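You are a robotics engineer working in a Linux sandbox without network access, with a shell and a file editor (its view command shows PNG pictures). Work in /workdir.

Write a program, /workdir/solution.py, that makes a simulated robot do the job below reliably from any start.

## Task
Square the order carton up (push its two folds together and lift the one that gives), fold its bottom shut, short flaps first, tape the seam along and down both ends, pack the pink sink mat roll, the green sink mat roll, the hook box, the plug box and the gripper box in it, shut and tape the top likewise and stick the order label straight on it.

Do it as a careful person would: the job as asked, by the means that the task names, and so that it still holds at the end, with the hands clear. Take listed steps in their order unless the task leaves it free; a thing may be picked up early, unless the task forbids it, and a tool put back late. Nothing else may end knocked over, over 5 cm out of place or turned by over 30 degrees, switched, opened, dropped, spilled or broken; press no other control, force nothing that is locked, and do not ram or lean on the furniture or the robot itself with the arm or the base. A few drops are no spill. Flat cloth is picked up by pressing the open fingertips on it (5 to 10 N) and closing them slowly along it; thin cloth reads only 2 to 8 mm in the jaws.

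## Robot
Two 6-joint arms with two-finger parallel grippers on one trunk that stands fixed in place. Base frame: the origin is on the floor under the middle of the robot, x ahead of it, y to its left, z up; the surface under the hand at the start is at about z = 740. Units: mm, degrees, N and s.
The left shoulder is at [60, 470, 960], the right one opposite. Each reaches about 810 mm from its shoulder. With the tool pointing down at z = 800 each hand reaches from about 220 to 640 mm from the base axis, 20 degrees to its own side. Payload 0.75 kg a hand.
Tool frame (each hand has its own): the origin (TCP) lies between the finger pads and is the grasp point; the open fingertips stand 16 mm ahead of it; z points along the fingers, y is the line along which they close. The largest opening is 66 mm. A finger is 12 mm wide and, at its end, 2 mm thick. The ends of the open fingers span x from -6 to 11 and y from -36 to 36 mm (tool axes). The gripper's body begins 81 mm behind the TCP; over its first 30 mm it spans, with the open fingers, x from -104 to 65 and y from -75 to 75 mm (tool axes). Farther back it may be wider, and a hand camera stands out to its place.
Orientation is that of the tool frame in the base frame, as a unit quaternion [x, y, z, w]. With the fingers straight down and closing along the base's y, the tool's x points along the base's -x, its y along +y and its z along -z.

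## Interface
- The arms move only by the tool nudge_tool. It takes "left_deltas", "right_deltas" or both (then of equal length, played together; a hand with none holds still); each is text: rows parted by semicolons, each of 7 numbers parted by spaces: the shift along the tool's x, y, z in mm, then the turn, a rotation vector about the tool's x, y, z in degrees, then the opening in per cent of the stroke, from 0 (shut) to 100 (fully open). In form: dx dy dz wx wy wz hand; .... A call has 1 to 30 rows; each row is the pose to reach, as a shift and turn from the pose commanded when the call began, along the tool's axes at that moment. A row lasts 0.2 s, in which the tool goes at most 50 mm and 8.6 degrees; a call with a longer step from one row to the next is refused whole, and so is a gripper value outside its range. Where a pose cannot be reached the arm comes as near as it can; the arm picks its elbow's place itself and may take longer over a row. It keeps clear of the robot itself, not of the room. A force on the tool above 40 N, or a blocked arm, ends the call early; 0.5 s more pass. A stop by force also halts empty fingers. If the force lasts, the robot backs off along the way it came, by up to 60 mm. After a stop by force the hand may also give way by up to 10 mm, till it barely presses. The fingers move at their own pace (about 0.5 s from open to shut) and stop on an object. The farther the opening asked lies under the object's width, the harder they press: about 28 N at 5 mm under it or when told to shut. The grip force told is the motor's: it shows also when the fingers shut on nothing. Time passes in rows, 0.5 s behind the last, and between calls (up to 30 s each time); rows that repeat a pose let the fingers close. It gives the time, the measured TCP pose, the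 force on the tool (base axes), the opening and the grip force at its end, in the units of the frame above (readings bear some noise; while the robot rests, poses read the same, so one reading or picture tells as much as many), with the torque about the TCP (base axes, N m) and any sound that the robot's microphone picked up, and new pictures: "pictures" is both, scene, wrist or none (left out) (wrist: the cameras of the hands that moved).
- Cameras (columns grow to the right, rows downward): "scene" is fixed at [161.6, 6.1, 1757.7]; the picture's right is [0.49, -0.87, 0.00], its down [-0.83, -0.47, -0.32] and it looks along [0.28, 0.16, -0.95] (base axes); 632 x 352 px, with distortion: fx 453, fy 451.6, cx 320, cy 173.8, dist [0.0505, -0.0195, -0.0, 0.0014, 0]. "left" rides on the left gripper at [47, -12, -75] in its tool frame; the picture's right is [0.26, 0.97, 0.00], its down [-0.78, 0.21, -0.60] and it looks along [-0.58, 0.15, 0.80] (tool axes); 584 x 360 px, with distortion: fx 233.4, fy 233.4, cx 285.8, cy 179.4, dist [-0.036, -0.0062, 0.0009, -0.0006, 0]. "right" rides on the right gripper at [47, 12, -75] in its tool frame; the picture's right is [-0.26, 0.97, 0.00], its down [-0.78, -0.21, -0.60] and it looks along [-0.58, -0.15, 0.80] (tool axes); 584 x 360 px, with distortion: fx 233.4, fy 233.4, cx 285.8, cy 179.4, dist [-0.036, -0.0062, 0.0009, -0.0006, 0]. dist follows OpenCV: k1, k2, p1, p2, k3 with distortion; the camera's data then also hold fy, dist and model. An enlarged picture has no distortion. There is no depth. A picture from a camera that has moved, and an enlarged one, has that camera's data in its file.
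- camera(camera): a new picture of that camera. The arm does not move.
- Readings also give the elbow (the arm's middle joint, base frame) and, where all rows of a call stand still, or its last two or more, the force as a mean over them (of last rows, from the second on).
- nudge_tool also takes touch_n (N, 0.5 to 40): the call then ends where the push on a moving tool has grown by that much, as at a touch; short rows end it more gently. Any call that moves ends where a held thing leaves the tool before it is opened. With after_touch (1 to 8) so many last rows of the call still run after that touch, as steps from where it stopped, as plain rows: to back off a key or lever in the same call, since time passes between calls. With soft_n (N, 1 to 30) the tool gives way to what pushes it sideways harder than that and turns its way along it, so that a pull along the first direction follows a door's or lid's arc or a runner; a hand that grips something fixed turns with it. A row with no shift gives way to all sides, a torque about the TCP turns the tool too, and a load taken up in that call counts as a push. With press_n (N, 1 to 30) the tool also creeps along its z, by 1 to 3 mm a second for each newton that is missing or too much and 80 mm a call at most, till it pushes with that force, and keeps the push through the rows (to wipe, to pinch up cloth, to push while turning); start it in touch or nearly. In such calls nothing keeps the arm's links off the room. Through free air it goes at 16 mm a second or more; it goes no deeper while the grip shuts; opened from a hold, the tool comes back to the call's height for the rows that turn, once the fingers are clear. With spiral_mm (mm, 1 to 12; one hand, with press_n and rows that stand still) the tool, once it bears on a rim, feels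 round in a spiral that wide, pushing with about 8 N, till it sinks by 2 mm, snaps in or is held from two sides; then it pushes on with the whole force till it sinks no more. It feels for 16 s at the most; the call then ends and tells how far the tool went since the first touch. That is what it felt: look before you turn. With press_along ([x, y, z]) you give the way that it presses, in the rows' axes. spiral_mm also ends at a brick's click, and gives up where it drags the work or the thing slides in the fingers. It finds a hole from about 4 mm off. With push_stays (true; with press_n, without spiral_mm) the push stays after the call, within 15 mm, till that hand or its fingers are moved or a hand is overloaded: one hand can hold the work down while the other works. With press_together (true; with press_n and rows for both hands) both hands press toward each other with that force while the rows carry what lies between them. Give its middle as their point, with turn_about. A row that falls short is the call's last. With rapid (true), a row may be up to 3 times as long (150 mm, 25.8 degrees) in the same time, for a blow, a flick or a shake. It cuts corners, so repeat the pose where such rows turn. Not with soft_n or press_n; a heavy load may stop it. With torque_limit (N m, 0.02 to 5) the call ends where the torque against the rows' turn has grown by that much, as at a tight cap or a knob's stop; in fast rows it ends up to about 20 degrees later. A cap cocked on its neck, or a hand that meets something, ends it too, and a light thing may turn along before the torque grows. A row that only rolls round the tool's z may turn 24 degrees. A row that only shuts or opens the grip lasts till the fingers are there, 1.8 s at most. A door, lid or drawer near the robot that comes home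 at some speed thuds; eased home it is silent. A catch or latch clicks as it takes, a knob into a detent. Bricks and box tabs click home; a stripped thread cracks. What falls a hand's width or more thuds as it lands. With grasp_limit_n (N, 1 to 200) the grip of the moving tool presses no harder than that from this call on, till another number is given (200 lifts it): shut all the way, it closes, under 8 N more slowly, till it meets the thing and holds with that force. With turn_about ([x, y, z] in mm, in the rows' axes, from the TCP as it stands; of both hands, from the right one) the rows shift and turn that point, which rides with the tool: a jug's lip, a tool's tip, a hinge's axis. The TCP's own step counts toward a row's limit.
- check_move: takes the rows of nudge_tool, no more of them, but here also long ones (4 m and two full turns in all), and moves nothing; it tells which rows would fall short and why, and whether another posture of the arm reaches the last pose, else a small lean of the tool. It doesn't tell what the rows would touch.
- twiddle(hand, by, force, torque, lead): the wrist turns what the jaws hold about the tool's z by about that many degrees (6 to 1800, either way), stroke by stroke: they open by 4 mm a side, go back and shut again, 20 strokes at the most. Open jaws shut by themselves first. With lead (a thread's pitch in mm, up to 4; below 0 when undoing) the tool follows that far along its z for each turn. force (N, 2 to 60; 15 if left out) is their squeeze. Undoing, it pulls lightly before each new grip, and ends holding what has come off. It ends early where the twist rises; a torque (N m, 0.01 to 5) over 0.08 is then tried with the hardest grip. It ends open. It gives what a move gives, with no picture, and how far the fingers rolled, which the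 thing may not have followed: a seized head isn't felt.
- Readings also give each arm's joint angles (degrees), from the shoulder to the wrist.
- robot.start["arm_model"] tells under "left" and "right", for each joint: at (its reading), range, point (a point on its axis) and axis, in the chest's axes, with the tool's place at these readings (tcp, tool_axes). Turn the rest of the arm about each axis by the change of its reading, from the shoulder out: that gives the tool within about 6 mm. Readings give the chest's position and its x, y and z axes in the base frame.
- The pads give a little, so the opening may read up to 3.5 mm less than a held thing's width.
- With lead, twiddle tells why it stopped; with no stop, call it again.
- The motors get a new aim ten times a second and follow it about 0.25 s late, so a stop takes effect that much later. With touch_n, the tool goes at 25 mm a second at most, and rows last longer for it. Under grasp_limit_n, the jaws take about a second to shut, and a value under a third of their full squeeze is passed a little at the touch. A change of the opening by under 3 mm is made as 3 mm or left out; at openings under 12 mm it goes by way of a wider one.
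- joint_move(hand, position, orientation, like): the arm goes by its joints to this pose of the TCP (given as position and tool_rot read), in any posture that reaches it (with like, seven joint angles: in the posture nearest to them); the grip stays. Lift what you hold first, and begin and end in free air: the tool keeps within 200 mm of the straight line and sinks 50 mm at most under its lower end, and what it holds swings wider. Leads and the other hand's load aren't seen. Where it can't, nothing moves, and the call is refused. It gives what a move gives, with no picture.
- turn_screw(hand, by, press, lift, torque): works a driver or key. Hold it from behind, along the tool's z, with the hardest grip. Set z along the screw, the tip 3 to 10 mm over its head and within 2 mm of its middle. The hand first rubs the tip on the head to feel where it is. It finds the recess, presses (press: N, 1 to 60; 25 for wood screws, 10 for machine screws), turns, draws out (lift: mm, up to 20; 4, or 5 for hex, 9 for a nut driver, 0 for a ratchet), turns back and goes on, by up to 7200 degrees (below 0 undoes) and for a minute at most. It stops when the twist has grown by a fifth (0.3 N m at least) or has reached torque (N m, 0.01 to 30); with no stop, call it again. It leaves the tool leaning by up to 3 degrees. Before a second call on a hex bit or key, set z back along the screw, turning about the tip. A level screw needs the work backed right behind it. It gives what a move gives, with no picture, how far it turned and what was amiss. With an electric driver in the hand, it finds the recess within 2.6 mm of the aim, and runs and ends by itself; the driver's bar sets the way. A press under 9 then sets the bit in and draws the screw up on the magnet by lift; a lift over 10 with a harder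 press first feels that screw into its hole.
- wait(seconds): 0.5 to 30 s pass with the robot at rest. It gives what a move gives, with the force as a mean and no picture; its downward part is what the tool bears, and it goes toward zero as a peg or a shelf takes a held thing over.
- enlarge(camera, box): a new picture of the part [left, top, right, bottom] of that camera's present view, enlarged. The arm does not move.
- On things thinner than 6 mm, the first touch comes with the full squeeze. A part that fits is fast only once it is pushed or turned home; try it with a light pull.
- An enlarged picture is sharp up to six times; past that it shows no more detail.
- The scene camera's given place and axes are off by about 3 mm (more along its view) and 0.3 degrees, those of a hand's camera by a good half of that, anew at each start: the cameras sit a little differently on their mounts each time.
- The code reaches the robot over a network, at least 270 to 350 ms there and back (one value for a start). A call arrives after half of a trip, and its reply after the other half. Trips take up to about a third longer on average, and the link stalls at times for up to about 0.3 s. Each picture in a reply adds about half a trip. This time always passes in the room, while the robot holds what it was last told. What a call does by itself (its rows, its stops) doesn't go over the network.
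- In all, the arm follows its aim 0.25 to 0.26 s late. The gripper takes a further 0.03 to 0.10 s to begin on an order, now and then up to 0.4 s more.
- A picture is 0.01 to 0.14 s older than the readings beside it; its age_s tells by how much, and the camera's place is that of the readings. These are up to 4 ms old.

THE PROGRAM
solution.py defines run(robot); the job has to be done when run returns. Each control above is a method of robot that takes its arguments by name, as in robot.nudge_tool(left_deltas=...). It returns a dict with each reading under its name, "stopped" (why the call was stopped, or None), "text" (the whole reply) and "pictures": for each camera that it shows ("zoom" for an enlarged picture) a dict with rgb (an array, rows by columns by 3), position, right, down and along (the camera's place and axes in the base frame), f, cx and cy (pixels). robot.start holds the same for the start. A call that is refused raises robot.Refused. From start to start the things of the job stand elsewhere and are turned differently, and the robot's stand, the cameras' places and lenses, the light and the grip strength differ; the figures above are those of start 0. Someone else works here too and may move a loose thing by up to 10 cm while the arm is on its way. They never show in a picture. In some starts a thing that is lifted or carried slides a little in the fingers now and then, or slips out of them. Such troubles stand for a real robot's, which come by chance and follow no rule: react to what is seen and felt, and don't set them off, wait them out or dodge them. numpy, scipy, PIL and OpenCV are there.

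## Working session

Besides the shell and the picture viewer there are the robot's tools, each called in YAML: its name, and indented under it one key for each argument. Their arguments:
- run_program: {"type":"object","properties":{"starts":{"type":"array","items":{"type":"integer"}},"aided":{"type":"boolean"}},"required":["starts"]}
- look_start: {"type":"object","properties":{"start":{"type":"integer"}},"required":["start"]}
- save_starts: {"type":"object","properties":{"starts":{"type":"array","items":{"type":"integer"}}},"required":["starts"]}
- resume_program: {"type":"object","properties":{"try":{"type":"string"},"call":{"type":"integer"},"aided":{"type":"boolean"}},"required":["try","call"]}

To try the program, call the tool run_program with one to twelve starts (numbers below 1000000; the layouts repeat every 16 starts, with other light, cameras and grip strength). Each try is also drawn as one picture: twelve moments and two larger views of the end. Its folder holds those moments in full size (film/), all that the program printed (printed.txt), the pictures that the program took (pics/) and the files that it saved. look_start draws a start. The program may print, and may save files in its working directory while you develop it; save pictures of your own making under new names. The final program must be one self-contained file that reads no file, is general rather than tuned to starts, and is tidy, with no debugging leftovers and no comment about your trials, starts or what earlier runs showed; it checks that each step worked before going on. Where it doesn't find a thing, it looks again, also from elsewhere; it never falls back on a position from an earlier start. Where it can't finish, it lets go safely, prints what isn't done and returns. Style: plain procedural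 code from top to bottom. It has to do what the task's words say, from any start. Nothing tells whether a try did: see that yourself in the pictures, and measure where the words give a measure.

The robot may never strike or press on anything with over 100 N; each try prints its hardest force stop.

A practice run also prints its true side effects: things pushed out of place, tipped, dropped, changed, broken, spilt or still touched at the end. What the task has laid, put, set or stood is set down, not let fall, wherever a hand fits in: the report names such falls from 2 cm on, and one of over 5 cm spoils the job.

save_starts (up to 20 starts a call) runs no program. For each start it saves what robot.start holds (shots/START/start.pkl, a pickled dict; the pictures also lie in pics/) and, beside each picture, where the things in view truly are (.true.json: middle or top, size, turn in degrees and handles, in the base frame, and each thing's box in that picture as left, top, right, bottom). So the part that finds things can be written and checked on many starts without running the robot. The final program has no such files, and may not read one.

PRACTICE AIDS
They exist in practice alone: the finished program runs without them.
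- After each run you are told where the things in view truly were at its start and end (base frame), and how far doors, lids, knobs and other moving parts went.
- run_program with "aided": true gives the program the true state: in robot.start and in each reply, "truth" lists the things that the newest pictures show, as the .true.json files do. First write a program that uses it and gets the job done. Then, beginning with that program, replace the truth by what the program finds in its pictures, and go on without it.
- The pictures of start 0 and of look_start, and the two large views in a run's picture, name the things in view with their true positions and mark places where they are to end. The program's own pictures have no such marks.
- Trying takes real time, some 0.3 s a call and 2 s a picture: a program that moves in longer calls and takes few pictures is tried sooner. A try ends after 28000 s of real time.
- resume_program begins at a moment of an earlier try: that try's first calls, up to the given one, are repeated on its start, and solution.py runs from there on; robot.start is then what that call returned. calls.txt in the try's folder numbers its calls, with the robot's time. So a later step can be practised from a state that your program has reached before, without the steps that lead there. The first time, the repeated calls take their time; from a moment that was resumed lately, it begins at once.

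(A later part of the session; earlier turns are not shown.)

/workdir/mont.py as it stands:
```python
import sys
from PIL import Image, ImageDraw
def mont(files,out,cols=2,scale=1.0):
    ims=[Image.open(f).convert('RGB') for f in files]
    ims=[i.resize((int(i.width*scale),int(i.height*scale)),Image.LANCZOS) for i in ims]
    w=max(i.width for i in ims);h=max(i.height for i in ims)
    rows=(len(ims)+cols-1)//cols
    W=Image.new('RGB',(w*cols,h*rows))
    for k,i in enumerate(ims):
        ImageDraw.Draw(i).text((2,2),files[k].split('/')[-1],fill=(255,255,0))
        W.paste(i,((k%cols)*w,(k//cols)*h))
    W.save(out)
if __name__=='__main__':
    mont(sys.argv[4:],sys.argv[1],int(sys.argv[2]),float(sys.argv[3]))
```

View /workdir/pics/m.png

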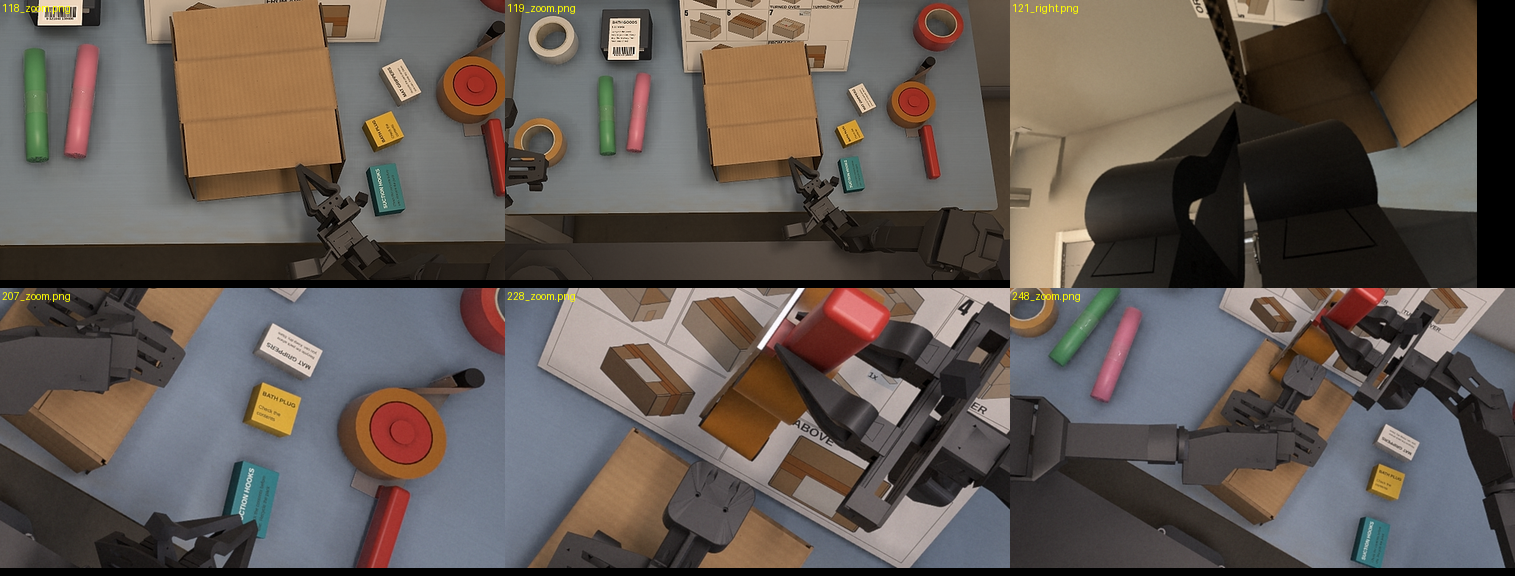

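```bash
cd /workdir; wc -l dev/*.py; cat dev/parts; cat c.sh last.sh sum.sh
```

```text
    69 dev/aid.py
    25 dev/base0.py
    56 dev/cal1.py
    37 dev/cal2.py
    13 dev/cal3.py
     5 dev/cal4.py
    16 dev/cal5.py
    52 dev/calib.py
    74 dev/carton.py
   144 dev/close.py
   318 dev/core.py
    36 dev/design.py
   107 dev/dry.py
    17 dev/e1.py
    24 dev/e10.py
    17 dev/e11.py
    15 dev/e12.py
    15 dev/e13.py
    17 dev/e14.py
    14 dev/e15.py
    23 dev/e16.py
    17 dev/e17.py
    22 dev/e18.py
    22 dev/e19.py
    26 dev/e2.py
     3 dev/e20.py
    16 dev/e21.py
     3 dev/e22.py
    12 dev/e23.py
    16 dev/e24.py
    11 dev/e25.py
     9 dev/e26.py
    17 dev/e27.py
     9 dev/e28.py
     7 dev/e29.py
    10 dev/e3.py
    24 dev/e30.py
     7 dev/e31.py
     3 dev/e32.py
    35 dev/e33.py
     3 dev/e34.py
     3 dev/e35.py
     6 dev/e36.py
     3 dev/e37.py
    24 dev/e38.py
     3 dev/e39.py
    30 dev/e4.py
     3 dev/e40.py
    16 dev/e41.py
    15 dev/e42.py
     3 dev/e43.py
    23 dev/e5.py
    21 dev/e6.py
    34 dev/e7.py
    19 dev/e8.py
    18 dev/e9.py
    20 dev/f1.py
    34 dev/fit1.py
    43 dev/fit2.py
    20 dev/fit3.py
    10 dev/flap.py
     3 dev/full.py
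    27 dev/gun.py
    16 dev/kin.py
    99 dev/label.py
   202 dev/lib.py
    42 dev/main.py
    57 dev/model.py
    17 dev/off.py
   199 dev/open_up.py
    25 dev/ortho.py
   149 dev/pack.py
    20 dev/pnp.py
   196 dev/see.py
    52 dev/shut.py
   187 dev/tape.py
    96 dev/things.py
     7 dev/v1.py
    11 dev/v2.py
     6 dev/v3.py
    13 dev/v4.py
    23 dev/v5.py
    21 dev/v6.py
    11 dev/v7.py
    15 dev/walls.py
  3208 total
core see carton calib things open_up close tape pack label main
#!/bin/bash
cd /workdir; cat $(for f in $(cat dev/parts) aid $1; do echo dev/$f.py; done) > solution.py
if [ -n "$2" ]; then python3 - $2 $3 >> solution.py <<'P'
import sys,glob,pickle,base64,zlib
D=glob.glob(f'runs/{sys.argv[1]}*')[0]
f=glob.glob(f'{D}/**/ck_{sys.argv[2]}.pkl',recursive=True)[0]
b=open(f,'rb').read(); t=pickle.loads(b)['time']
c=min((abs(float(l.split()[1])-t),int(l.split()[0])) for l in open(D+'/calls.txt') if 'wait' in l)
print('CK=%r'%base64.b64encode(zlib.compress(b)).decode())
print(D,'call',c[1],file=sys.stderr)
P
fi
#!/bin/bash
# print the log of the newest run and make a montage of its pictures
cd /workdir; D=$(ls -dt runs/* | head -1); echo $D; cut -c1-${W:-260} $(find $D -name log.txt) | tail -n ${N:-200}
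F=$(ls $D/pics/*.png | grep -v '/000_' | grep -E "${G:-zoom}" | tail -n ${1:-12})
[ -n "$F" ] && python3 mont.py pics/m.png ${C:-3} ${SC:-0.8} $F
#!/bin/bash
# short report of the newest n runs
cd /workdir; for D in $(ls -d runs/* | sort | tail -n ${1:-1}); do echo "== $D"; grep -E "${G:-Stopped|ALL DONE|STOP|note (walls|stuck)|Trace}" $D/log.txt | cut -c1-${W:-170}; done
```

```bash
cd /workdir; cat dev/core.py dev/see.py
```

```text
import re

import cv2
import numpy as np
from scipy.spatial.transform import Rotation

X, Y, Z = np.eye(3)
HANDS = ('left', 'right')
SIDE = {'left': 1, 'right': -1}
S = {}  # the robot, its latest reply, what each hand was told and what is known of the carton


class Trouble(Exception):
    """A step did not work."""


def require(condition, trouble):
    if not condition:
        raise Trouble(trouble)


# ---------------------------------------------------------------- geometry

def A(*v):
    return np.array(v[0] if len(v) == 1 else v, float)


def norm(v):
    return float(np.linalg.norm(v))


def unit(v):
    return A(v) / norm(v)


def sin(deg):
    return np.sin(np.radians(deg))


def cos(deg):
    return np.cos(np.radians(deg))


def spin(vector):
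    return Rotation.from_rotvec(np.radians(vector)).as_matrix()


def turn(axis, deg):
    return spin(unit(axis) * deg)


def rotvec(R):
    return np.degrees(Rotation.from_matrix(R).as_rotvec())


def frame(z, x):
    """Tool axes with the fingers along z and the camera side towards x."""
    z = unit(z)
    x = unit(A(x) - (A(x) @ z) * z)
    return np.column_stack([x, np.cross(z, x), z])


def between(a, b, t):
    return a[0] + (b[0] - a[0]) * t, a[1] @ spin(rotvec(a[1].T @ b[1]) * t)


def apart(a, b):
    """Shift and turn from pose b to pose a, in base axes."""
    return np.r_[a[0] - b[0], rotvec(a[1] @ b[1].T)]


def shifted(p, d):
    return p[0] + d[:3], spin(d[3:]) @ p[1]


def wrap(deg, period=360):
    return (deg + period / 2) % period - period / 2


def limited(v, most):
    return v * min(1, most / max(norm(v), 1e-9))


# ---------------------------------------------------------------- the arms

# Degrees of sag per metre of lever (elbow, wrist, TCP) and of friction, for each joint.
SAG = A([[0, 0, 0], [3.0, -1.0, 1.0], [0, 3.7, 0.2], [0, 0, 1.5], [0, 0, 2.0], [0, 0, 0]])
SAG_AT_REST = A(0, -0.7, 0.6, 0, 0, 0)
FRICTION = A(0.27, 0.58, 0.52, 0.28, 0.19, 0.37)
YIELD = A(1.1, 0.24, 0.33, 0.75, 1.5, 5.0)  # degrees per N m
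UPPER_ARM, FOREARM, WRIST = 305.9, 300.0, 199.7


def reach(hand, p, R):
    """How far the wrist stands from the shoulder."""
    return norm(p - WRIST * R[:, 2] - S['shoulder'][hand])


def arm(hand, p, R):
    """Joint angles, joint axes and points on these axes for a tool pose."""
    shoulder, wrist = S['shoulder'][hand], p - WRIST * R[:, 2]
    v = wrist - shoulder
    d = min(norm(v), UPPER_ARM + FOREARM - 1)
    waist = np.arctan2(v[1], v[0])
    out, side = A(np.cos(waist), np.sin(waist), 0), A(-np.sin(waist), np.cos(waist), 0)
    upper = np.arctan2(v @ out, v[2]) - np.arccos((UPPER_ARM ** 2 + d * d - FOREARM ** 2) / (2 * UPPER_ARM * d))
    elbow = shoulder + UPPER_ARM * (np.sin(upper) * out + np.cos(upper) * Z)
    fore = unit(wrist - elbow)
    F = np.column_stack([np.cross(side, fore), side, fore])
    M = F.T @ R
    roll, pitch = np.arctan2(M[1, 2], M[0, 2]), np.arccos(np.clip(M[2, 2], -1, 1))
    q = np.degrees([waist, upper, np.arctan2(fore @ out, fore[2]) - upper, roll, pitch, np.arctan2(M[2, 1], -M[2, 0])])
    axes = A(Z, side, side, fore, F @ A(-np.sin(roll), np.cos(roll), 0), R[:, 2])
    return q, axes, A(shoulder, shoulder, elbow, wrist, wrist, wrist)


def tool_at(hand, q):
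    upper = turn(Z, q[0]) @ turn(Y, q[1])
    fore = upper @ turn(Y, q[2])
    R = fore @ turn(Z, q[3]) @ turn(Y, q[4]) @ turn(Z, q[5])
    return S['shoulder'][hand] + UPPER_ARM * upper[:, 2] + FOREARM * fore[:, 2] + WRIST * R[:, 2], R


def sway(hand, p, R):
    """The tool's shift and turn for one degree of each joint."""
    _, axes, points = arm(hand, p, R)
    return np.vstack([np.radians(np.cross(axes, p - points)).T, axes.T])


def lead(hand, p, R, heading):
    """How far the command has to lie off a pose to make up for sag, friction, joint errors and loads."""
    _, axes, points = arm(hand, p, R)
    levers = A([[np.cross(m - o, Z) @ a for m in (points[2], points[3], p)] for a, o in zip(axes, points)])
    dq = (SAG * levers).sum(1) / 1000 + SAG_AT_REST + FRICTION * heading - S['errors'][hand][:6]
    for push, point in S['loads'][hand].values():
        dq -= YIELD * (np.cross(p + R @ point - points, push) * axes).sum(1) / 1000
    return sway(hand, p, R) @ dq


def reading(hand):
    return A(S['reply'][hand + '_position']), Rotation.from_quat(S['reply'][hand + '_tool_rot']).as_matrix()


def pose(hand):
    """Where the tool truly is."""
    read = reading(hand)
    return shifted(read, sway(hand, *read) @ S['errors'][hand][:6])


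def force(hand):
    return A(S['reply'][hand + '_force'])


def width(hand):
    return S['reply'][hand + '_gripper_width']


def at(hand, *opening):
    return (*S['aim'][hand], *opening)


def miss(hand):
    return pose(hand)[0] - S['aim'][hand][0]


def begin(robot):
    S.update(robot=robot, reply=robot.start, heard=[])
    S['shoulder'] = {h: A(robot.start['chest position']) + A(robot.start['arm_model'][h]['point'][1]) for h in HANDS}
    S['errors'] = {'scene': np.zeros(6), 'left': np.zeros(12), 'right': np.zeros(12)}
    S['lens'] = robot.start['pictures']['scene']
    S['aim'] = {h: pose(h) for h in HANDS}
    S['told'] = {h: reading(h) for h in HANDS}
    S['opening'] = {h: 100 for h in HANDS}
    S['loads'] = {h: {} for h in HANDS}
    for key in ('heading', 'trim', 'push'):
        S[key] = {h: np.zeros(6) for h in HANDS}


def reachable(hand, p, R, near):
    """The pose itself, or one close to it if the arm would be stretched or a joint at its stop; `near` are joint angles close by."""
    q = near + wrap(arm(hand, p, R)[0] - near)
    return tool_at(hand, np.clip(q, (-170, -100, 12, -166, 0, -170), (170, 68.5, 174, 166, 123, 170)))


def strain(hand, p, R):
    """A measure of how awkward a pose is for the arm."""
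    q = arm(hand, p, R)[0]
    over = A(q[1] - 64, abs(q[3]) - 70, 25 - q[4], abs(q[5]) - 155, reach(hand, p, R) - 580)
    return np.maximum(over, 0).sum() + abs(q[5]) / 40


def curve(hand, a, b):
    """The way from pose a to pose b; the wrist rolls the long way round where its stop is in the way."""
    rolls = np.unwrap([arm(hand, *between(a, b, t))[0][5] for t in np.linspace(0, 1, 9)], period=360)
    extra = wrap(rolls[-1]) - rolls[-1]
    return lambda t: (between(a, b, t)[0], between(a, b, t)[1] @ turn(Z, extra * t))


def path_rows(ways, step, deg):
    """Cut the hands' ways into rows; all hands pass their waypoints together."""
    rows = {h: [] for h in ways}
    last, opening = {h: S['aim'][h] for h in ways}, dict(S['opening'])
    for k in range(max(map(len, ways.values()))):
        goal = {h: way[min(k, len(way) - 1)] for h, way in ways.items()}
        curves = {h: curve(h, last[h], goal[h]) for h in ways}
        gaps = [10 * apart(c(0.1), c(0)) for c in curves.values()]
        count = int(max(1, *[np.ceil(max(norm(g[:3]) / step, norm(g[3:]) / deg) - 1e-6) for g in gaps]))
        for h in ways:
            opening[h] = goal[h][2] if len(goal[h]) > 2 else opening[h]
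            rows[h] += [(*curves[h]((i + 1) / count), opening[h]) for i in range(count)]
        last = goal
    return rows


def send(rows, options):
    """Send commanded poses, 30 rows a call. Tells why the arms stopped, if they did."""
    fine = {h: [] for h in rows}
    last = {h: S['told'][h] for h in rows}
    for k in range(len(next(iter(rows.values())))):
        gaps = [apart(rows[h][k], last[h]) for h in rows]
        count = int(max(1, *[np.ceil(max(norm(g[:3]) / 48, norm(g[3:]) / 8.4)) for g in gaps]))
        for h in rows:
            fine[h] += [(*between(last[h], rows[h][k], (i + 1) / count), rows[h][k][2]) for i in range(count)]
            last[h] = rows[h][k]
    for first in range(0, len(next(iter(fine.values()))), 30):
        call = dict(options)
        for h in rows:
            p0, R0 = S['told'][h]
            part = fine[h][first:first + 30]
            call[h + '_deltas'] = ';'.join(' '.join('%.3f' % v for v in (*(R0.T @ (p - p0)), *rotvec(R0.T @ R), g))
                                           for p, R, g in part)
            S['told'][h], S['opening'][h] = part[-1][:2], part[-1][2]
        S['reply'] = S['robot'].nudge_tool(**call)
        S['heard'] += re.findall(r'\b(rip|snap|thud)\b', S['reply']['text'])
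        if S['reply']['stopped']:
            return S['reply']['stopped']
    return None


def move(step=30, deg=7, hold=0, give=None, fix=0, free=None, options={}, **ways):
    """Take the hands through their waypoints (position, axes[, opening]).

    In free air (give=None) the error left at the end trims the following commands, and is
    corrected up to `fix` times. In touch, at most `give` mm of it are added as a push.
    """
    rows, told = path_rows(ways, step, deg), {h: [] for h in ways}
    for h in ways:
        if give is None:
            S['push'][h] = np.zeros(6)
        before = arm(h, *pose(h))[0]
        for p, R, g in rows[h]:
            if reach(h, p, R) > 594:
                print('REACH', h, round(reach(h, p, R)))
            q = arm(h, p, R)[0]
            S['heading'][h] = np.clip(S['heading'][h] + wrap(q - before) / 0.15, -1, 1)
            before = q
            command = shifted((p, R), lead(h, p, R, S['heading'][h]) + S['trim'][h] + S['push'][h])
            told[h].append((*reachable(h, *command, q), g))
        told[h] += told[h][-1:] * hold
        S['aim'][h] = rows[h][-1][:2]
    stopped = send(told, options)
    for h in ways:
        error = apart(S['aim'][h], pose(h))
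        if stopped:
            print('STOP', stopped)
            S['aim'][h], S['told'][h] = pose(h), reading(h)
            S['push'][h], S['trim'][h] = np.zeros(6), np.zeros(6)
        elif give is None:
            if norm(error[:3]) > 15:
                print('MISS', h, np.round(error), np.round(force(h)), S['reply']['text'][:200])
            S['trim'][h] = S['trim'][h] + np.r_[limited(error[:3], 8), limited(error[3:], 2)]
        else:
            if free is not None:
                error[:3] -= (error[:3] @ free) * free
            push = S['push'][h] + error
            S['push'][h] = np.r_[limited(push[:3], give), limited(push[3:], give / 8)]
    off = [h for h in ways if norm(miss(h)) > 2]
    if fix and off and not stopped:
        return move(give=give, fix=fix - 1, free=free, **{h: [at(h)] for h in off})
    return not stopped


def go(hand, *way, **how):
    return move(**{hand: way}, **how)


def swing(hand, goal):
    """Waypoints to a pose along which all joints turn evenly, but the tool does not dip."""
    a, b = arm(hand, *S['aim'][hand])[0], arm(hand, *goal[:2])[0]
    count = int(norm(b - a) // 7) + 2
    way = [(*tool_at(hand, q), *goal[2:]) for q in np.linspace(a, b, count)]
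    return [up(w, max(0, z - w[0][2])) for w, z in zip(way, np.linspace(way[0][0][2], way[-1][0][2], count))][1:]


def grip(hand, opening, **options):
    send({hand: [(*S['told'][hand], opening)] * 2}, options)


def bear(hand, push=(0, 0, 0), point=(0, 0, 0)):
    """Have the following moves stand up to this force on the tool."""
    S['loads'][hand]['touch'] = A(push), A(point)


def wait(seconds):
    S['reply'] = S['robot'].wait(seconds=seconds)


def up(w, dz):
    return (w[0] + dz * Z, *w[1:])


def back(w, d):
    return (w[0] - d * w[1][:, 2], *w[1:])


def tip(point, R, *opening):
    """The pose that has the middle between the fingertips at this point."""
    return (A(point) - 16 * R[:, 2], R, *opening)


# ---------------------------------------------------------------- seeing

def project(cam, points):
    d = A(points) - cam['position']
    depth = np.maximum(d @ cam['along'], 1)
    x, y = d @ cam['right'] / depth, d @ cam['down'] / depth
    k1, k2, p1, p2, k3 = cam.get('dist', [0] * 5)
    r2 = np.minimum(x * x + y * y, 4)
    s = 1 + r2 * (k1 + r2 * (k2 + r2 * k3))
    x, y = x * s + 2 * p1 * x * y + p2 * (r2 + 2 * x * x), y * s + p1 * (r2 + 2 * y * y) + 2 * p2 * x * y
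    return np.stack([cam['cx'] + cam['f'] * x, cam['cy'] + cam.get('fy', cam['f']) * y], -1)


def rays(cam, pixels):
    K = A([[cam['f'], 0, cam['cx']], [0, cam.get('fy', cam['f']), cam['cy']], [0, 0, 1]])
    xy = cv2.undistortPoints(A(pixels).reshape(-1, 1, 2), K, A(cam.get('dist', [0] * 5))).reshape(-1, 2)
    return xy[:, :1] * cam['right'] + xy[:, 1:] * cam['down'] + cam['along']


def at_height(cam, pixels, z):
    d = rays(cam, pixels)
    return cam['position'] + d * ((z - cam['position'][2]) / d[:, 2])[:, None]


def moved(cam, d, about):
    R = spin(d[3:])
    return {**cam, 'position': about + d[:3] + R @ (cam['position'] - about),
            **{k: R @ cam[k] for k in ('right', 'down', 'along')}}


def righted(cam, errors):
    """A picture with its camera's true place, given the errors of its mount and of its arm's joints."""
    if cam['name'] == 'scene':
        return moved(cam, errors['scene'], cam['position'])
    (p, R), e = cam['tool'], errors[cam['name']]
    return moved(moved(cam, np.r_[R @ e[6:9], R @ e[9:]], cam['position']), cam['sway'] @ e[:6], p)


def solid(centre, axes, *size):
    return A(centre), axes, A(size) / 2


def robot_solids():
    """The arms as blocks, a little too large: they hide what lies behind them."""
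    out = []
    for h in HANDS:
        p, R = pose(h)
        _, _, joints = arm(h, p, R)
        for z, length, wide, thick in ((7, 22, 34, 14), (-15, 22, 48, 25), (-50, 48, 64, 36)):
            out += [solid(p + R @ A(1, s * (width(h) + thick - 4) / 2, z), R, wide, thick, length) for s in (-1, 1)]
        out += [solid(p + R @ A(0, 0, -90), R, 64, 168, 40), solid(p + R @ A(-20, 0, -112), R, 190, 64, 72),
                solid(p + R @ A(0, 0, -170), R, 96, 96, 140)]
        out += [solid((a + b) / 2, frame(b - a, np.cross(b - a, Z)), 100, 90, norm(b - a) + 70)
                for a, b in (joints[1:3], joints[2:4])]
    return out


def picture(name, point=None, radius=None):
    """A picture from a camera; the scene camera's may be enlarged to show that far round a point."""
    if point is None:
        cam = S['robot'].camera(camera=name)['pictures'][name]
    else:
        lens = S['lens']
        rows, columns = lens['rgb'].shape[:2]
        half = np.minimum(lens['f'] * radius / norm(point - lens['position']), rows / 2) * A(columns / rows, 1)
        middle = np.clip(project(lens, point), half, A(columns, rows) - half)
        box = np.r_[middle - half, middle + half].round().astype(int).tolist()
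        cam = S['robot'].enlarge(camera=name, box=box)['pictures']['zoom']
    cam = {**cam, 'name': name, 'hiding': robot_solids(), **{k: A(cam[k]) for k in ('position', 'right', 'down', 'along')}}
    if name in HANDS:
        cam.update(tool=reading(name), sway=sway(name, *reading(name)))
    return cam


def view(name, *where):
    """A picture with its camera's true place, in even colours."""
    cam = righted(picture(name, *where), S['errors'])
    return {**cam, 'rgb': (cam['rgb'] * S['gains'][name]).astype(np.float32)}


def first_hit(cam, pixels, solids):
    """For each pixel, the number of the solid that shows there, or -1."""
    d = rays(cam, pixels)
    nearest, which = np.full(len(d), np.inf), np.full(len(d), -1)
    for k, (centre, axes, half) in enumerate(solids):
        origin, way = (cam['position'] - centre) @ axes, d @ axes + 1e-12
        a, b = (-half - origin) / way, (half - origin) / way
        enters = np.minimum(a, b).max(1)
        hit = (enters < np.maximum(a, b).min(1)) & (enters > 0) & (enters < nearest)
        nearest[hit], which[hit] = enters[hit], k
    return which


def edge_points(solids, spacing):
    """Points along the edges: their solid's number, place and direction in its axes."""
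    out = []
    for k, (_, _, half) in enumerate(solids):
        for i in np.flatnonzero(half > 3):
            count = int(max(2, 2 * half[i] // spacing))
            out += [(k, *(half * np.roll([(2 * t + 1) / count - 1, a, b], i)), *np.eye(3)[i])
                    for t in range(count) for a in (-1, 1) for b in (-1, 1)]
    out = A(out)
    return out[:, 0].astype(int), out[:, 1:4], out[:, 4:]


def placed(solids, which, local):
    centres, axes = A([s[0] for s in solids]), A([s[1] for s in solids])
    return centres[which] + np.einsum('nij,nj->ni', axes[which], local)


def outline(cam, solids, points):
    """The edge points that lie on the outline in this picture, with their pixels and outward normals."""
    which, local, along = points
    pixels = project(cam, placed(solids, which, local))
    tangent = project(cam, placed(solids, which, local + along)) - pixels
    normal = tangent[:, ::-1] * A(1, -1) / (np.linalg.norm(tangent, axis=1, keepdims=True) + 1e-9)
    a, b = (first_hit(cam, pixels + s * normal, solids + cam['hiding']) for s in (-0.3, 0.3))
    normal[a < 0] *= -1
    good = ((a < 0) != (b < 0)) & (np.maximum(a, b) < len(solids))
    good &= ((pixels > 4) & (pixels < A(cam['rgb'].shape[1::-1]) - 5)).all(1)
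    return np.flatnonzero(good), pixels[good], normal[good]


def sample(image, pixels):
    pixels = pixels.astype(np.float32)
    return cv2.remap(image, pixels[..., 0], pixels[..., 1], cv2.INTER_LINEAR, borderMode=cv2.BORDER_REPLICATE)


def find_edges(rgb, tinted, pixels, normal, span):
    """How far along each normal the thing's colour ends, and whether it clearly does."""
    steps = np.arange(-span - 4, span + 5)
    line = pixels[:, None] + steps[:, None] * normal[:, None]
    mask, colours = sample(tinted, line), sample(rgb, line)
    drop = (mask[:, :-6] + mask[:, 1:-5] - mask[:, 5:-1] - mask[:, 6:]) / 2
    change = np.linalg.norm(colours[:, 2:] - colours[:, :-2], axis=2)
    score = np.where(drop > 0.45, change[:, 2:-2], 0) * np.exp(-(steps[3:-3] / span) ** 2)
    best, rows = score[:, 1:-1].argmax(1) + 3, np.arange(len(pixels))
    before, peak, after = (change[rows, best + k] for k in (-1, 0, 1))
    shift = np.clip(0.5 * (after - before) / np.maximum(2 * peak - before - after, 1e-6), -1, 1)
    return steps[best + 1] + shift, score[rows, best - 2] > 0


def fit(model, guess, spread, tint, spans=(30, 20, 10, 5, 3), spacing=12):
    """Fit model(x) = (solids, pictures) to the outlines in the pictures.

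    Gives x and, for each picture, how many outline points were found in place and how many should show.
    """
    x, spread = A(guess), A(spread)
    solids, cams = model(x)
    points = edge_points(solids, spacing)
    images = [(cam['rgb'].astype(np.float32), tint(cam['rgb']).astype(np.float32)) for cam in cams]
    for span in spans:
        solids, cams = model(x)
        marks = []
        for cam, image in zip(cams, images):
            chosen, pixels, normal = outline(cam, solids, points)
            offset, clear = find_edges(*image, pixels, normal, span) if len(chosen) else (np.zeros(0), np.zeros(0, bool))
            marks.append((chosen[clear], (pixels + offset[:, None] * normal)[clear], normal[clear], len(chosen)))

        def gaps(x):
            solids, cams = model(x)
            P = placed(solids, *points[:2])
            return [((project(cam, P[k]) - edge) * normal).sum(1) for cam, (k, edge, normal, _) in zip(cams, marks)]

        r = np.concatenate(gaps(x))
        J = np.column_stack([(np.concatenate(gaps(x + 0.01 * d)) - r) / 0.01 for d in np.diag(spread)])
        step = np.zeros(len(x))
        for scale in np.geomspace(span, span / 5, 8):
            weight = 1 / (1 + ((r + J @ step) / scale) ** 2) ** 2 / (span / 2) ** 2
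            step = -np.linalg.solve(J.T * weight @ J + np.eye(len(x)), J.T * weight @ r + (x - guess) / spread)
        x = x + step * spread
    return x, A([((abs(g) < 2).sum(), m[3]) for g, m in zip(gaps(x), marks)])


def tinted(hue, within, least, most=1.01, bright=0.1):
    """A test for pixels of about this hue whose saturation lies between two bounds."""
    def test(rgb):
        smooth = cv2.GaussianBlur(rgb.astype(np.float32) / 255, (0, 0), 0.6)
        h, s, v = cv2.split(cv2.cvtColor(smooth, cv2.COLOR_RGB2HSV))
        return (abs(wrap(h - hue)) <= within) & (s >= least) & (s < most) & (v > bright)
    return test


CARDBOARD = tinted(30, 13, 0.27, 0.75)


def blobs(cam, tint, z):
    """Patches of a colour as rectangles at height z: (centre, long side, short side, yaw), largest first."""
    mask = cv2.morphologyEx(tint(cam['rgb']).astype(np.uint8), cv2.MORPH_OPEN, np.ones((3, 3)))
    out = []
    for rim in cv2.findContours(mask, cv2.RETR_EXTERNAL, cv2.CHAIN_APPROX_SIMPLE)[0]:
        centre, (a, b), yaw = cv2.minAreaRect(at_height(cam, rim, z)[:, :2].astype(np.float32))
        out.append((A(*centre, z), max(a, b), min(a, b), wrap(yaw + 90 * (a < b), 180)))
    return sorted(out, key=lambda blob: -blob[1] * blob[2])
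```

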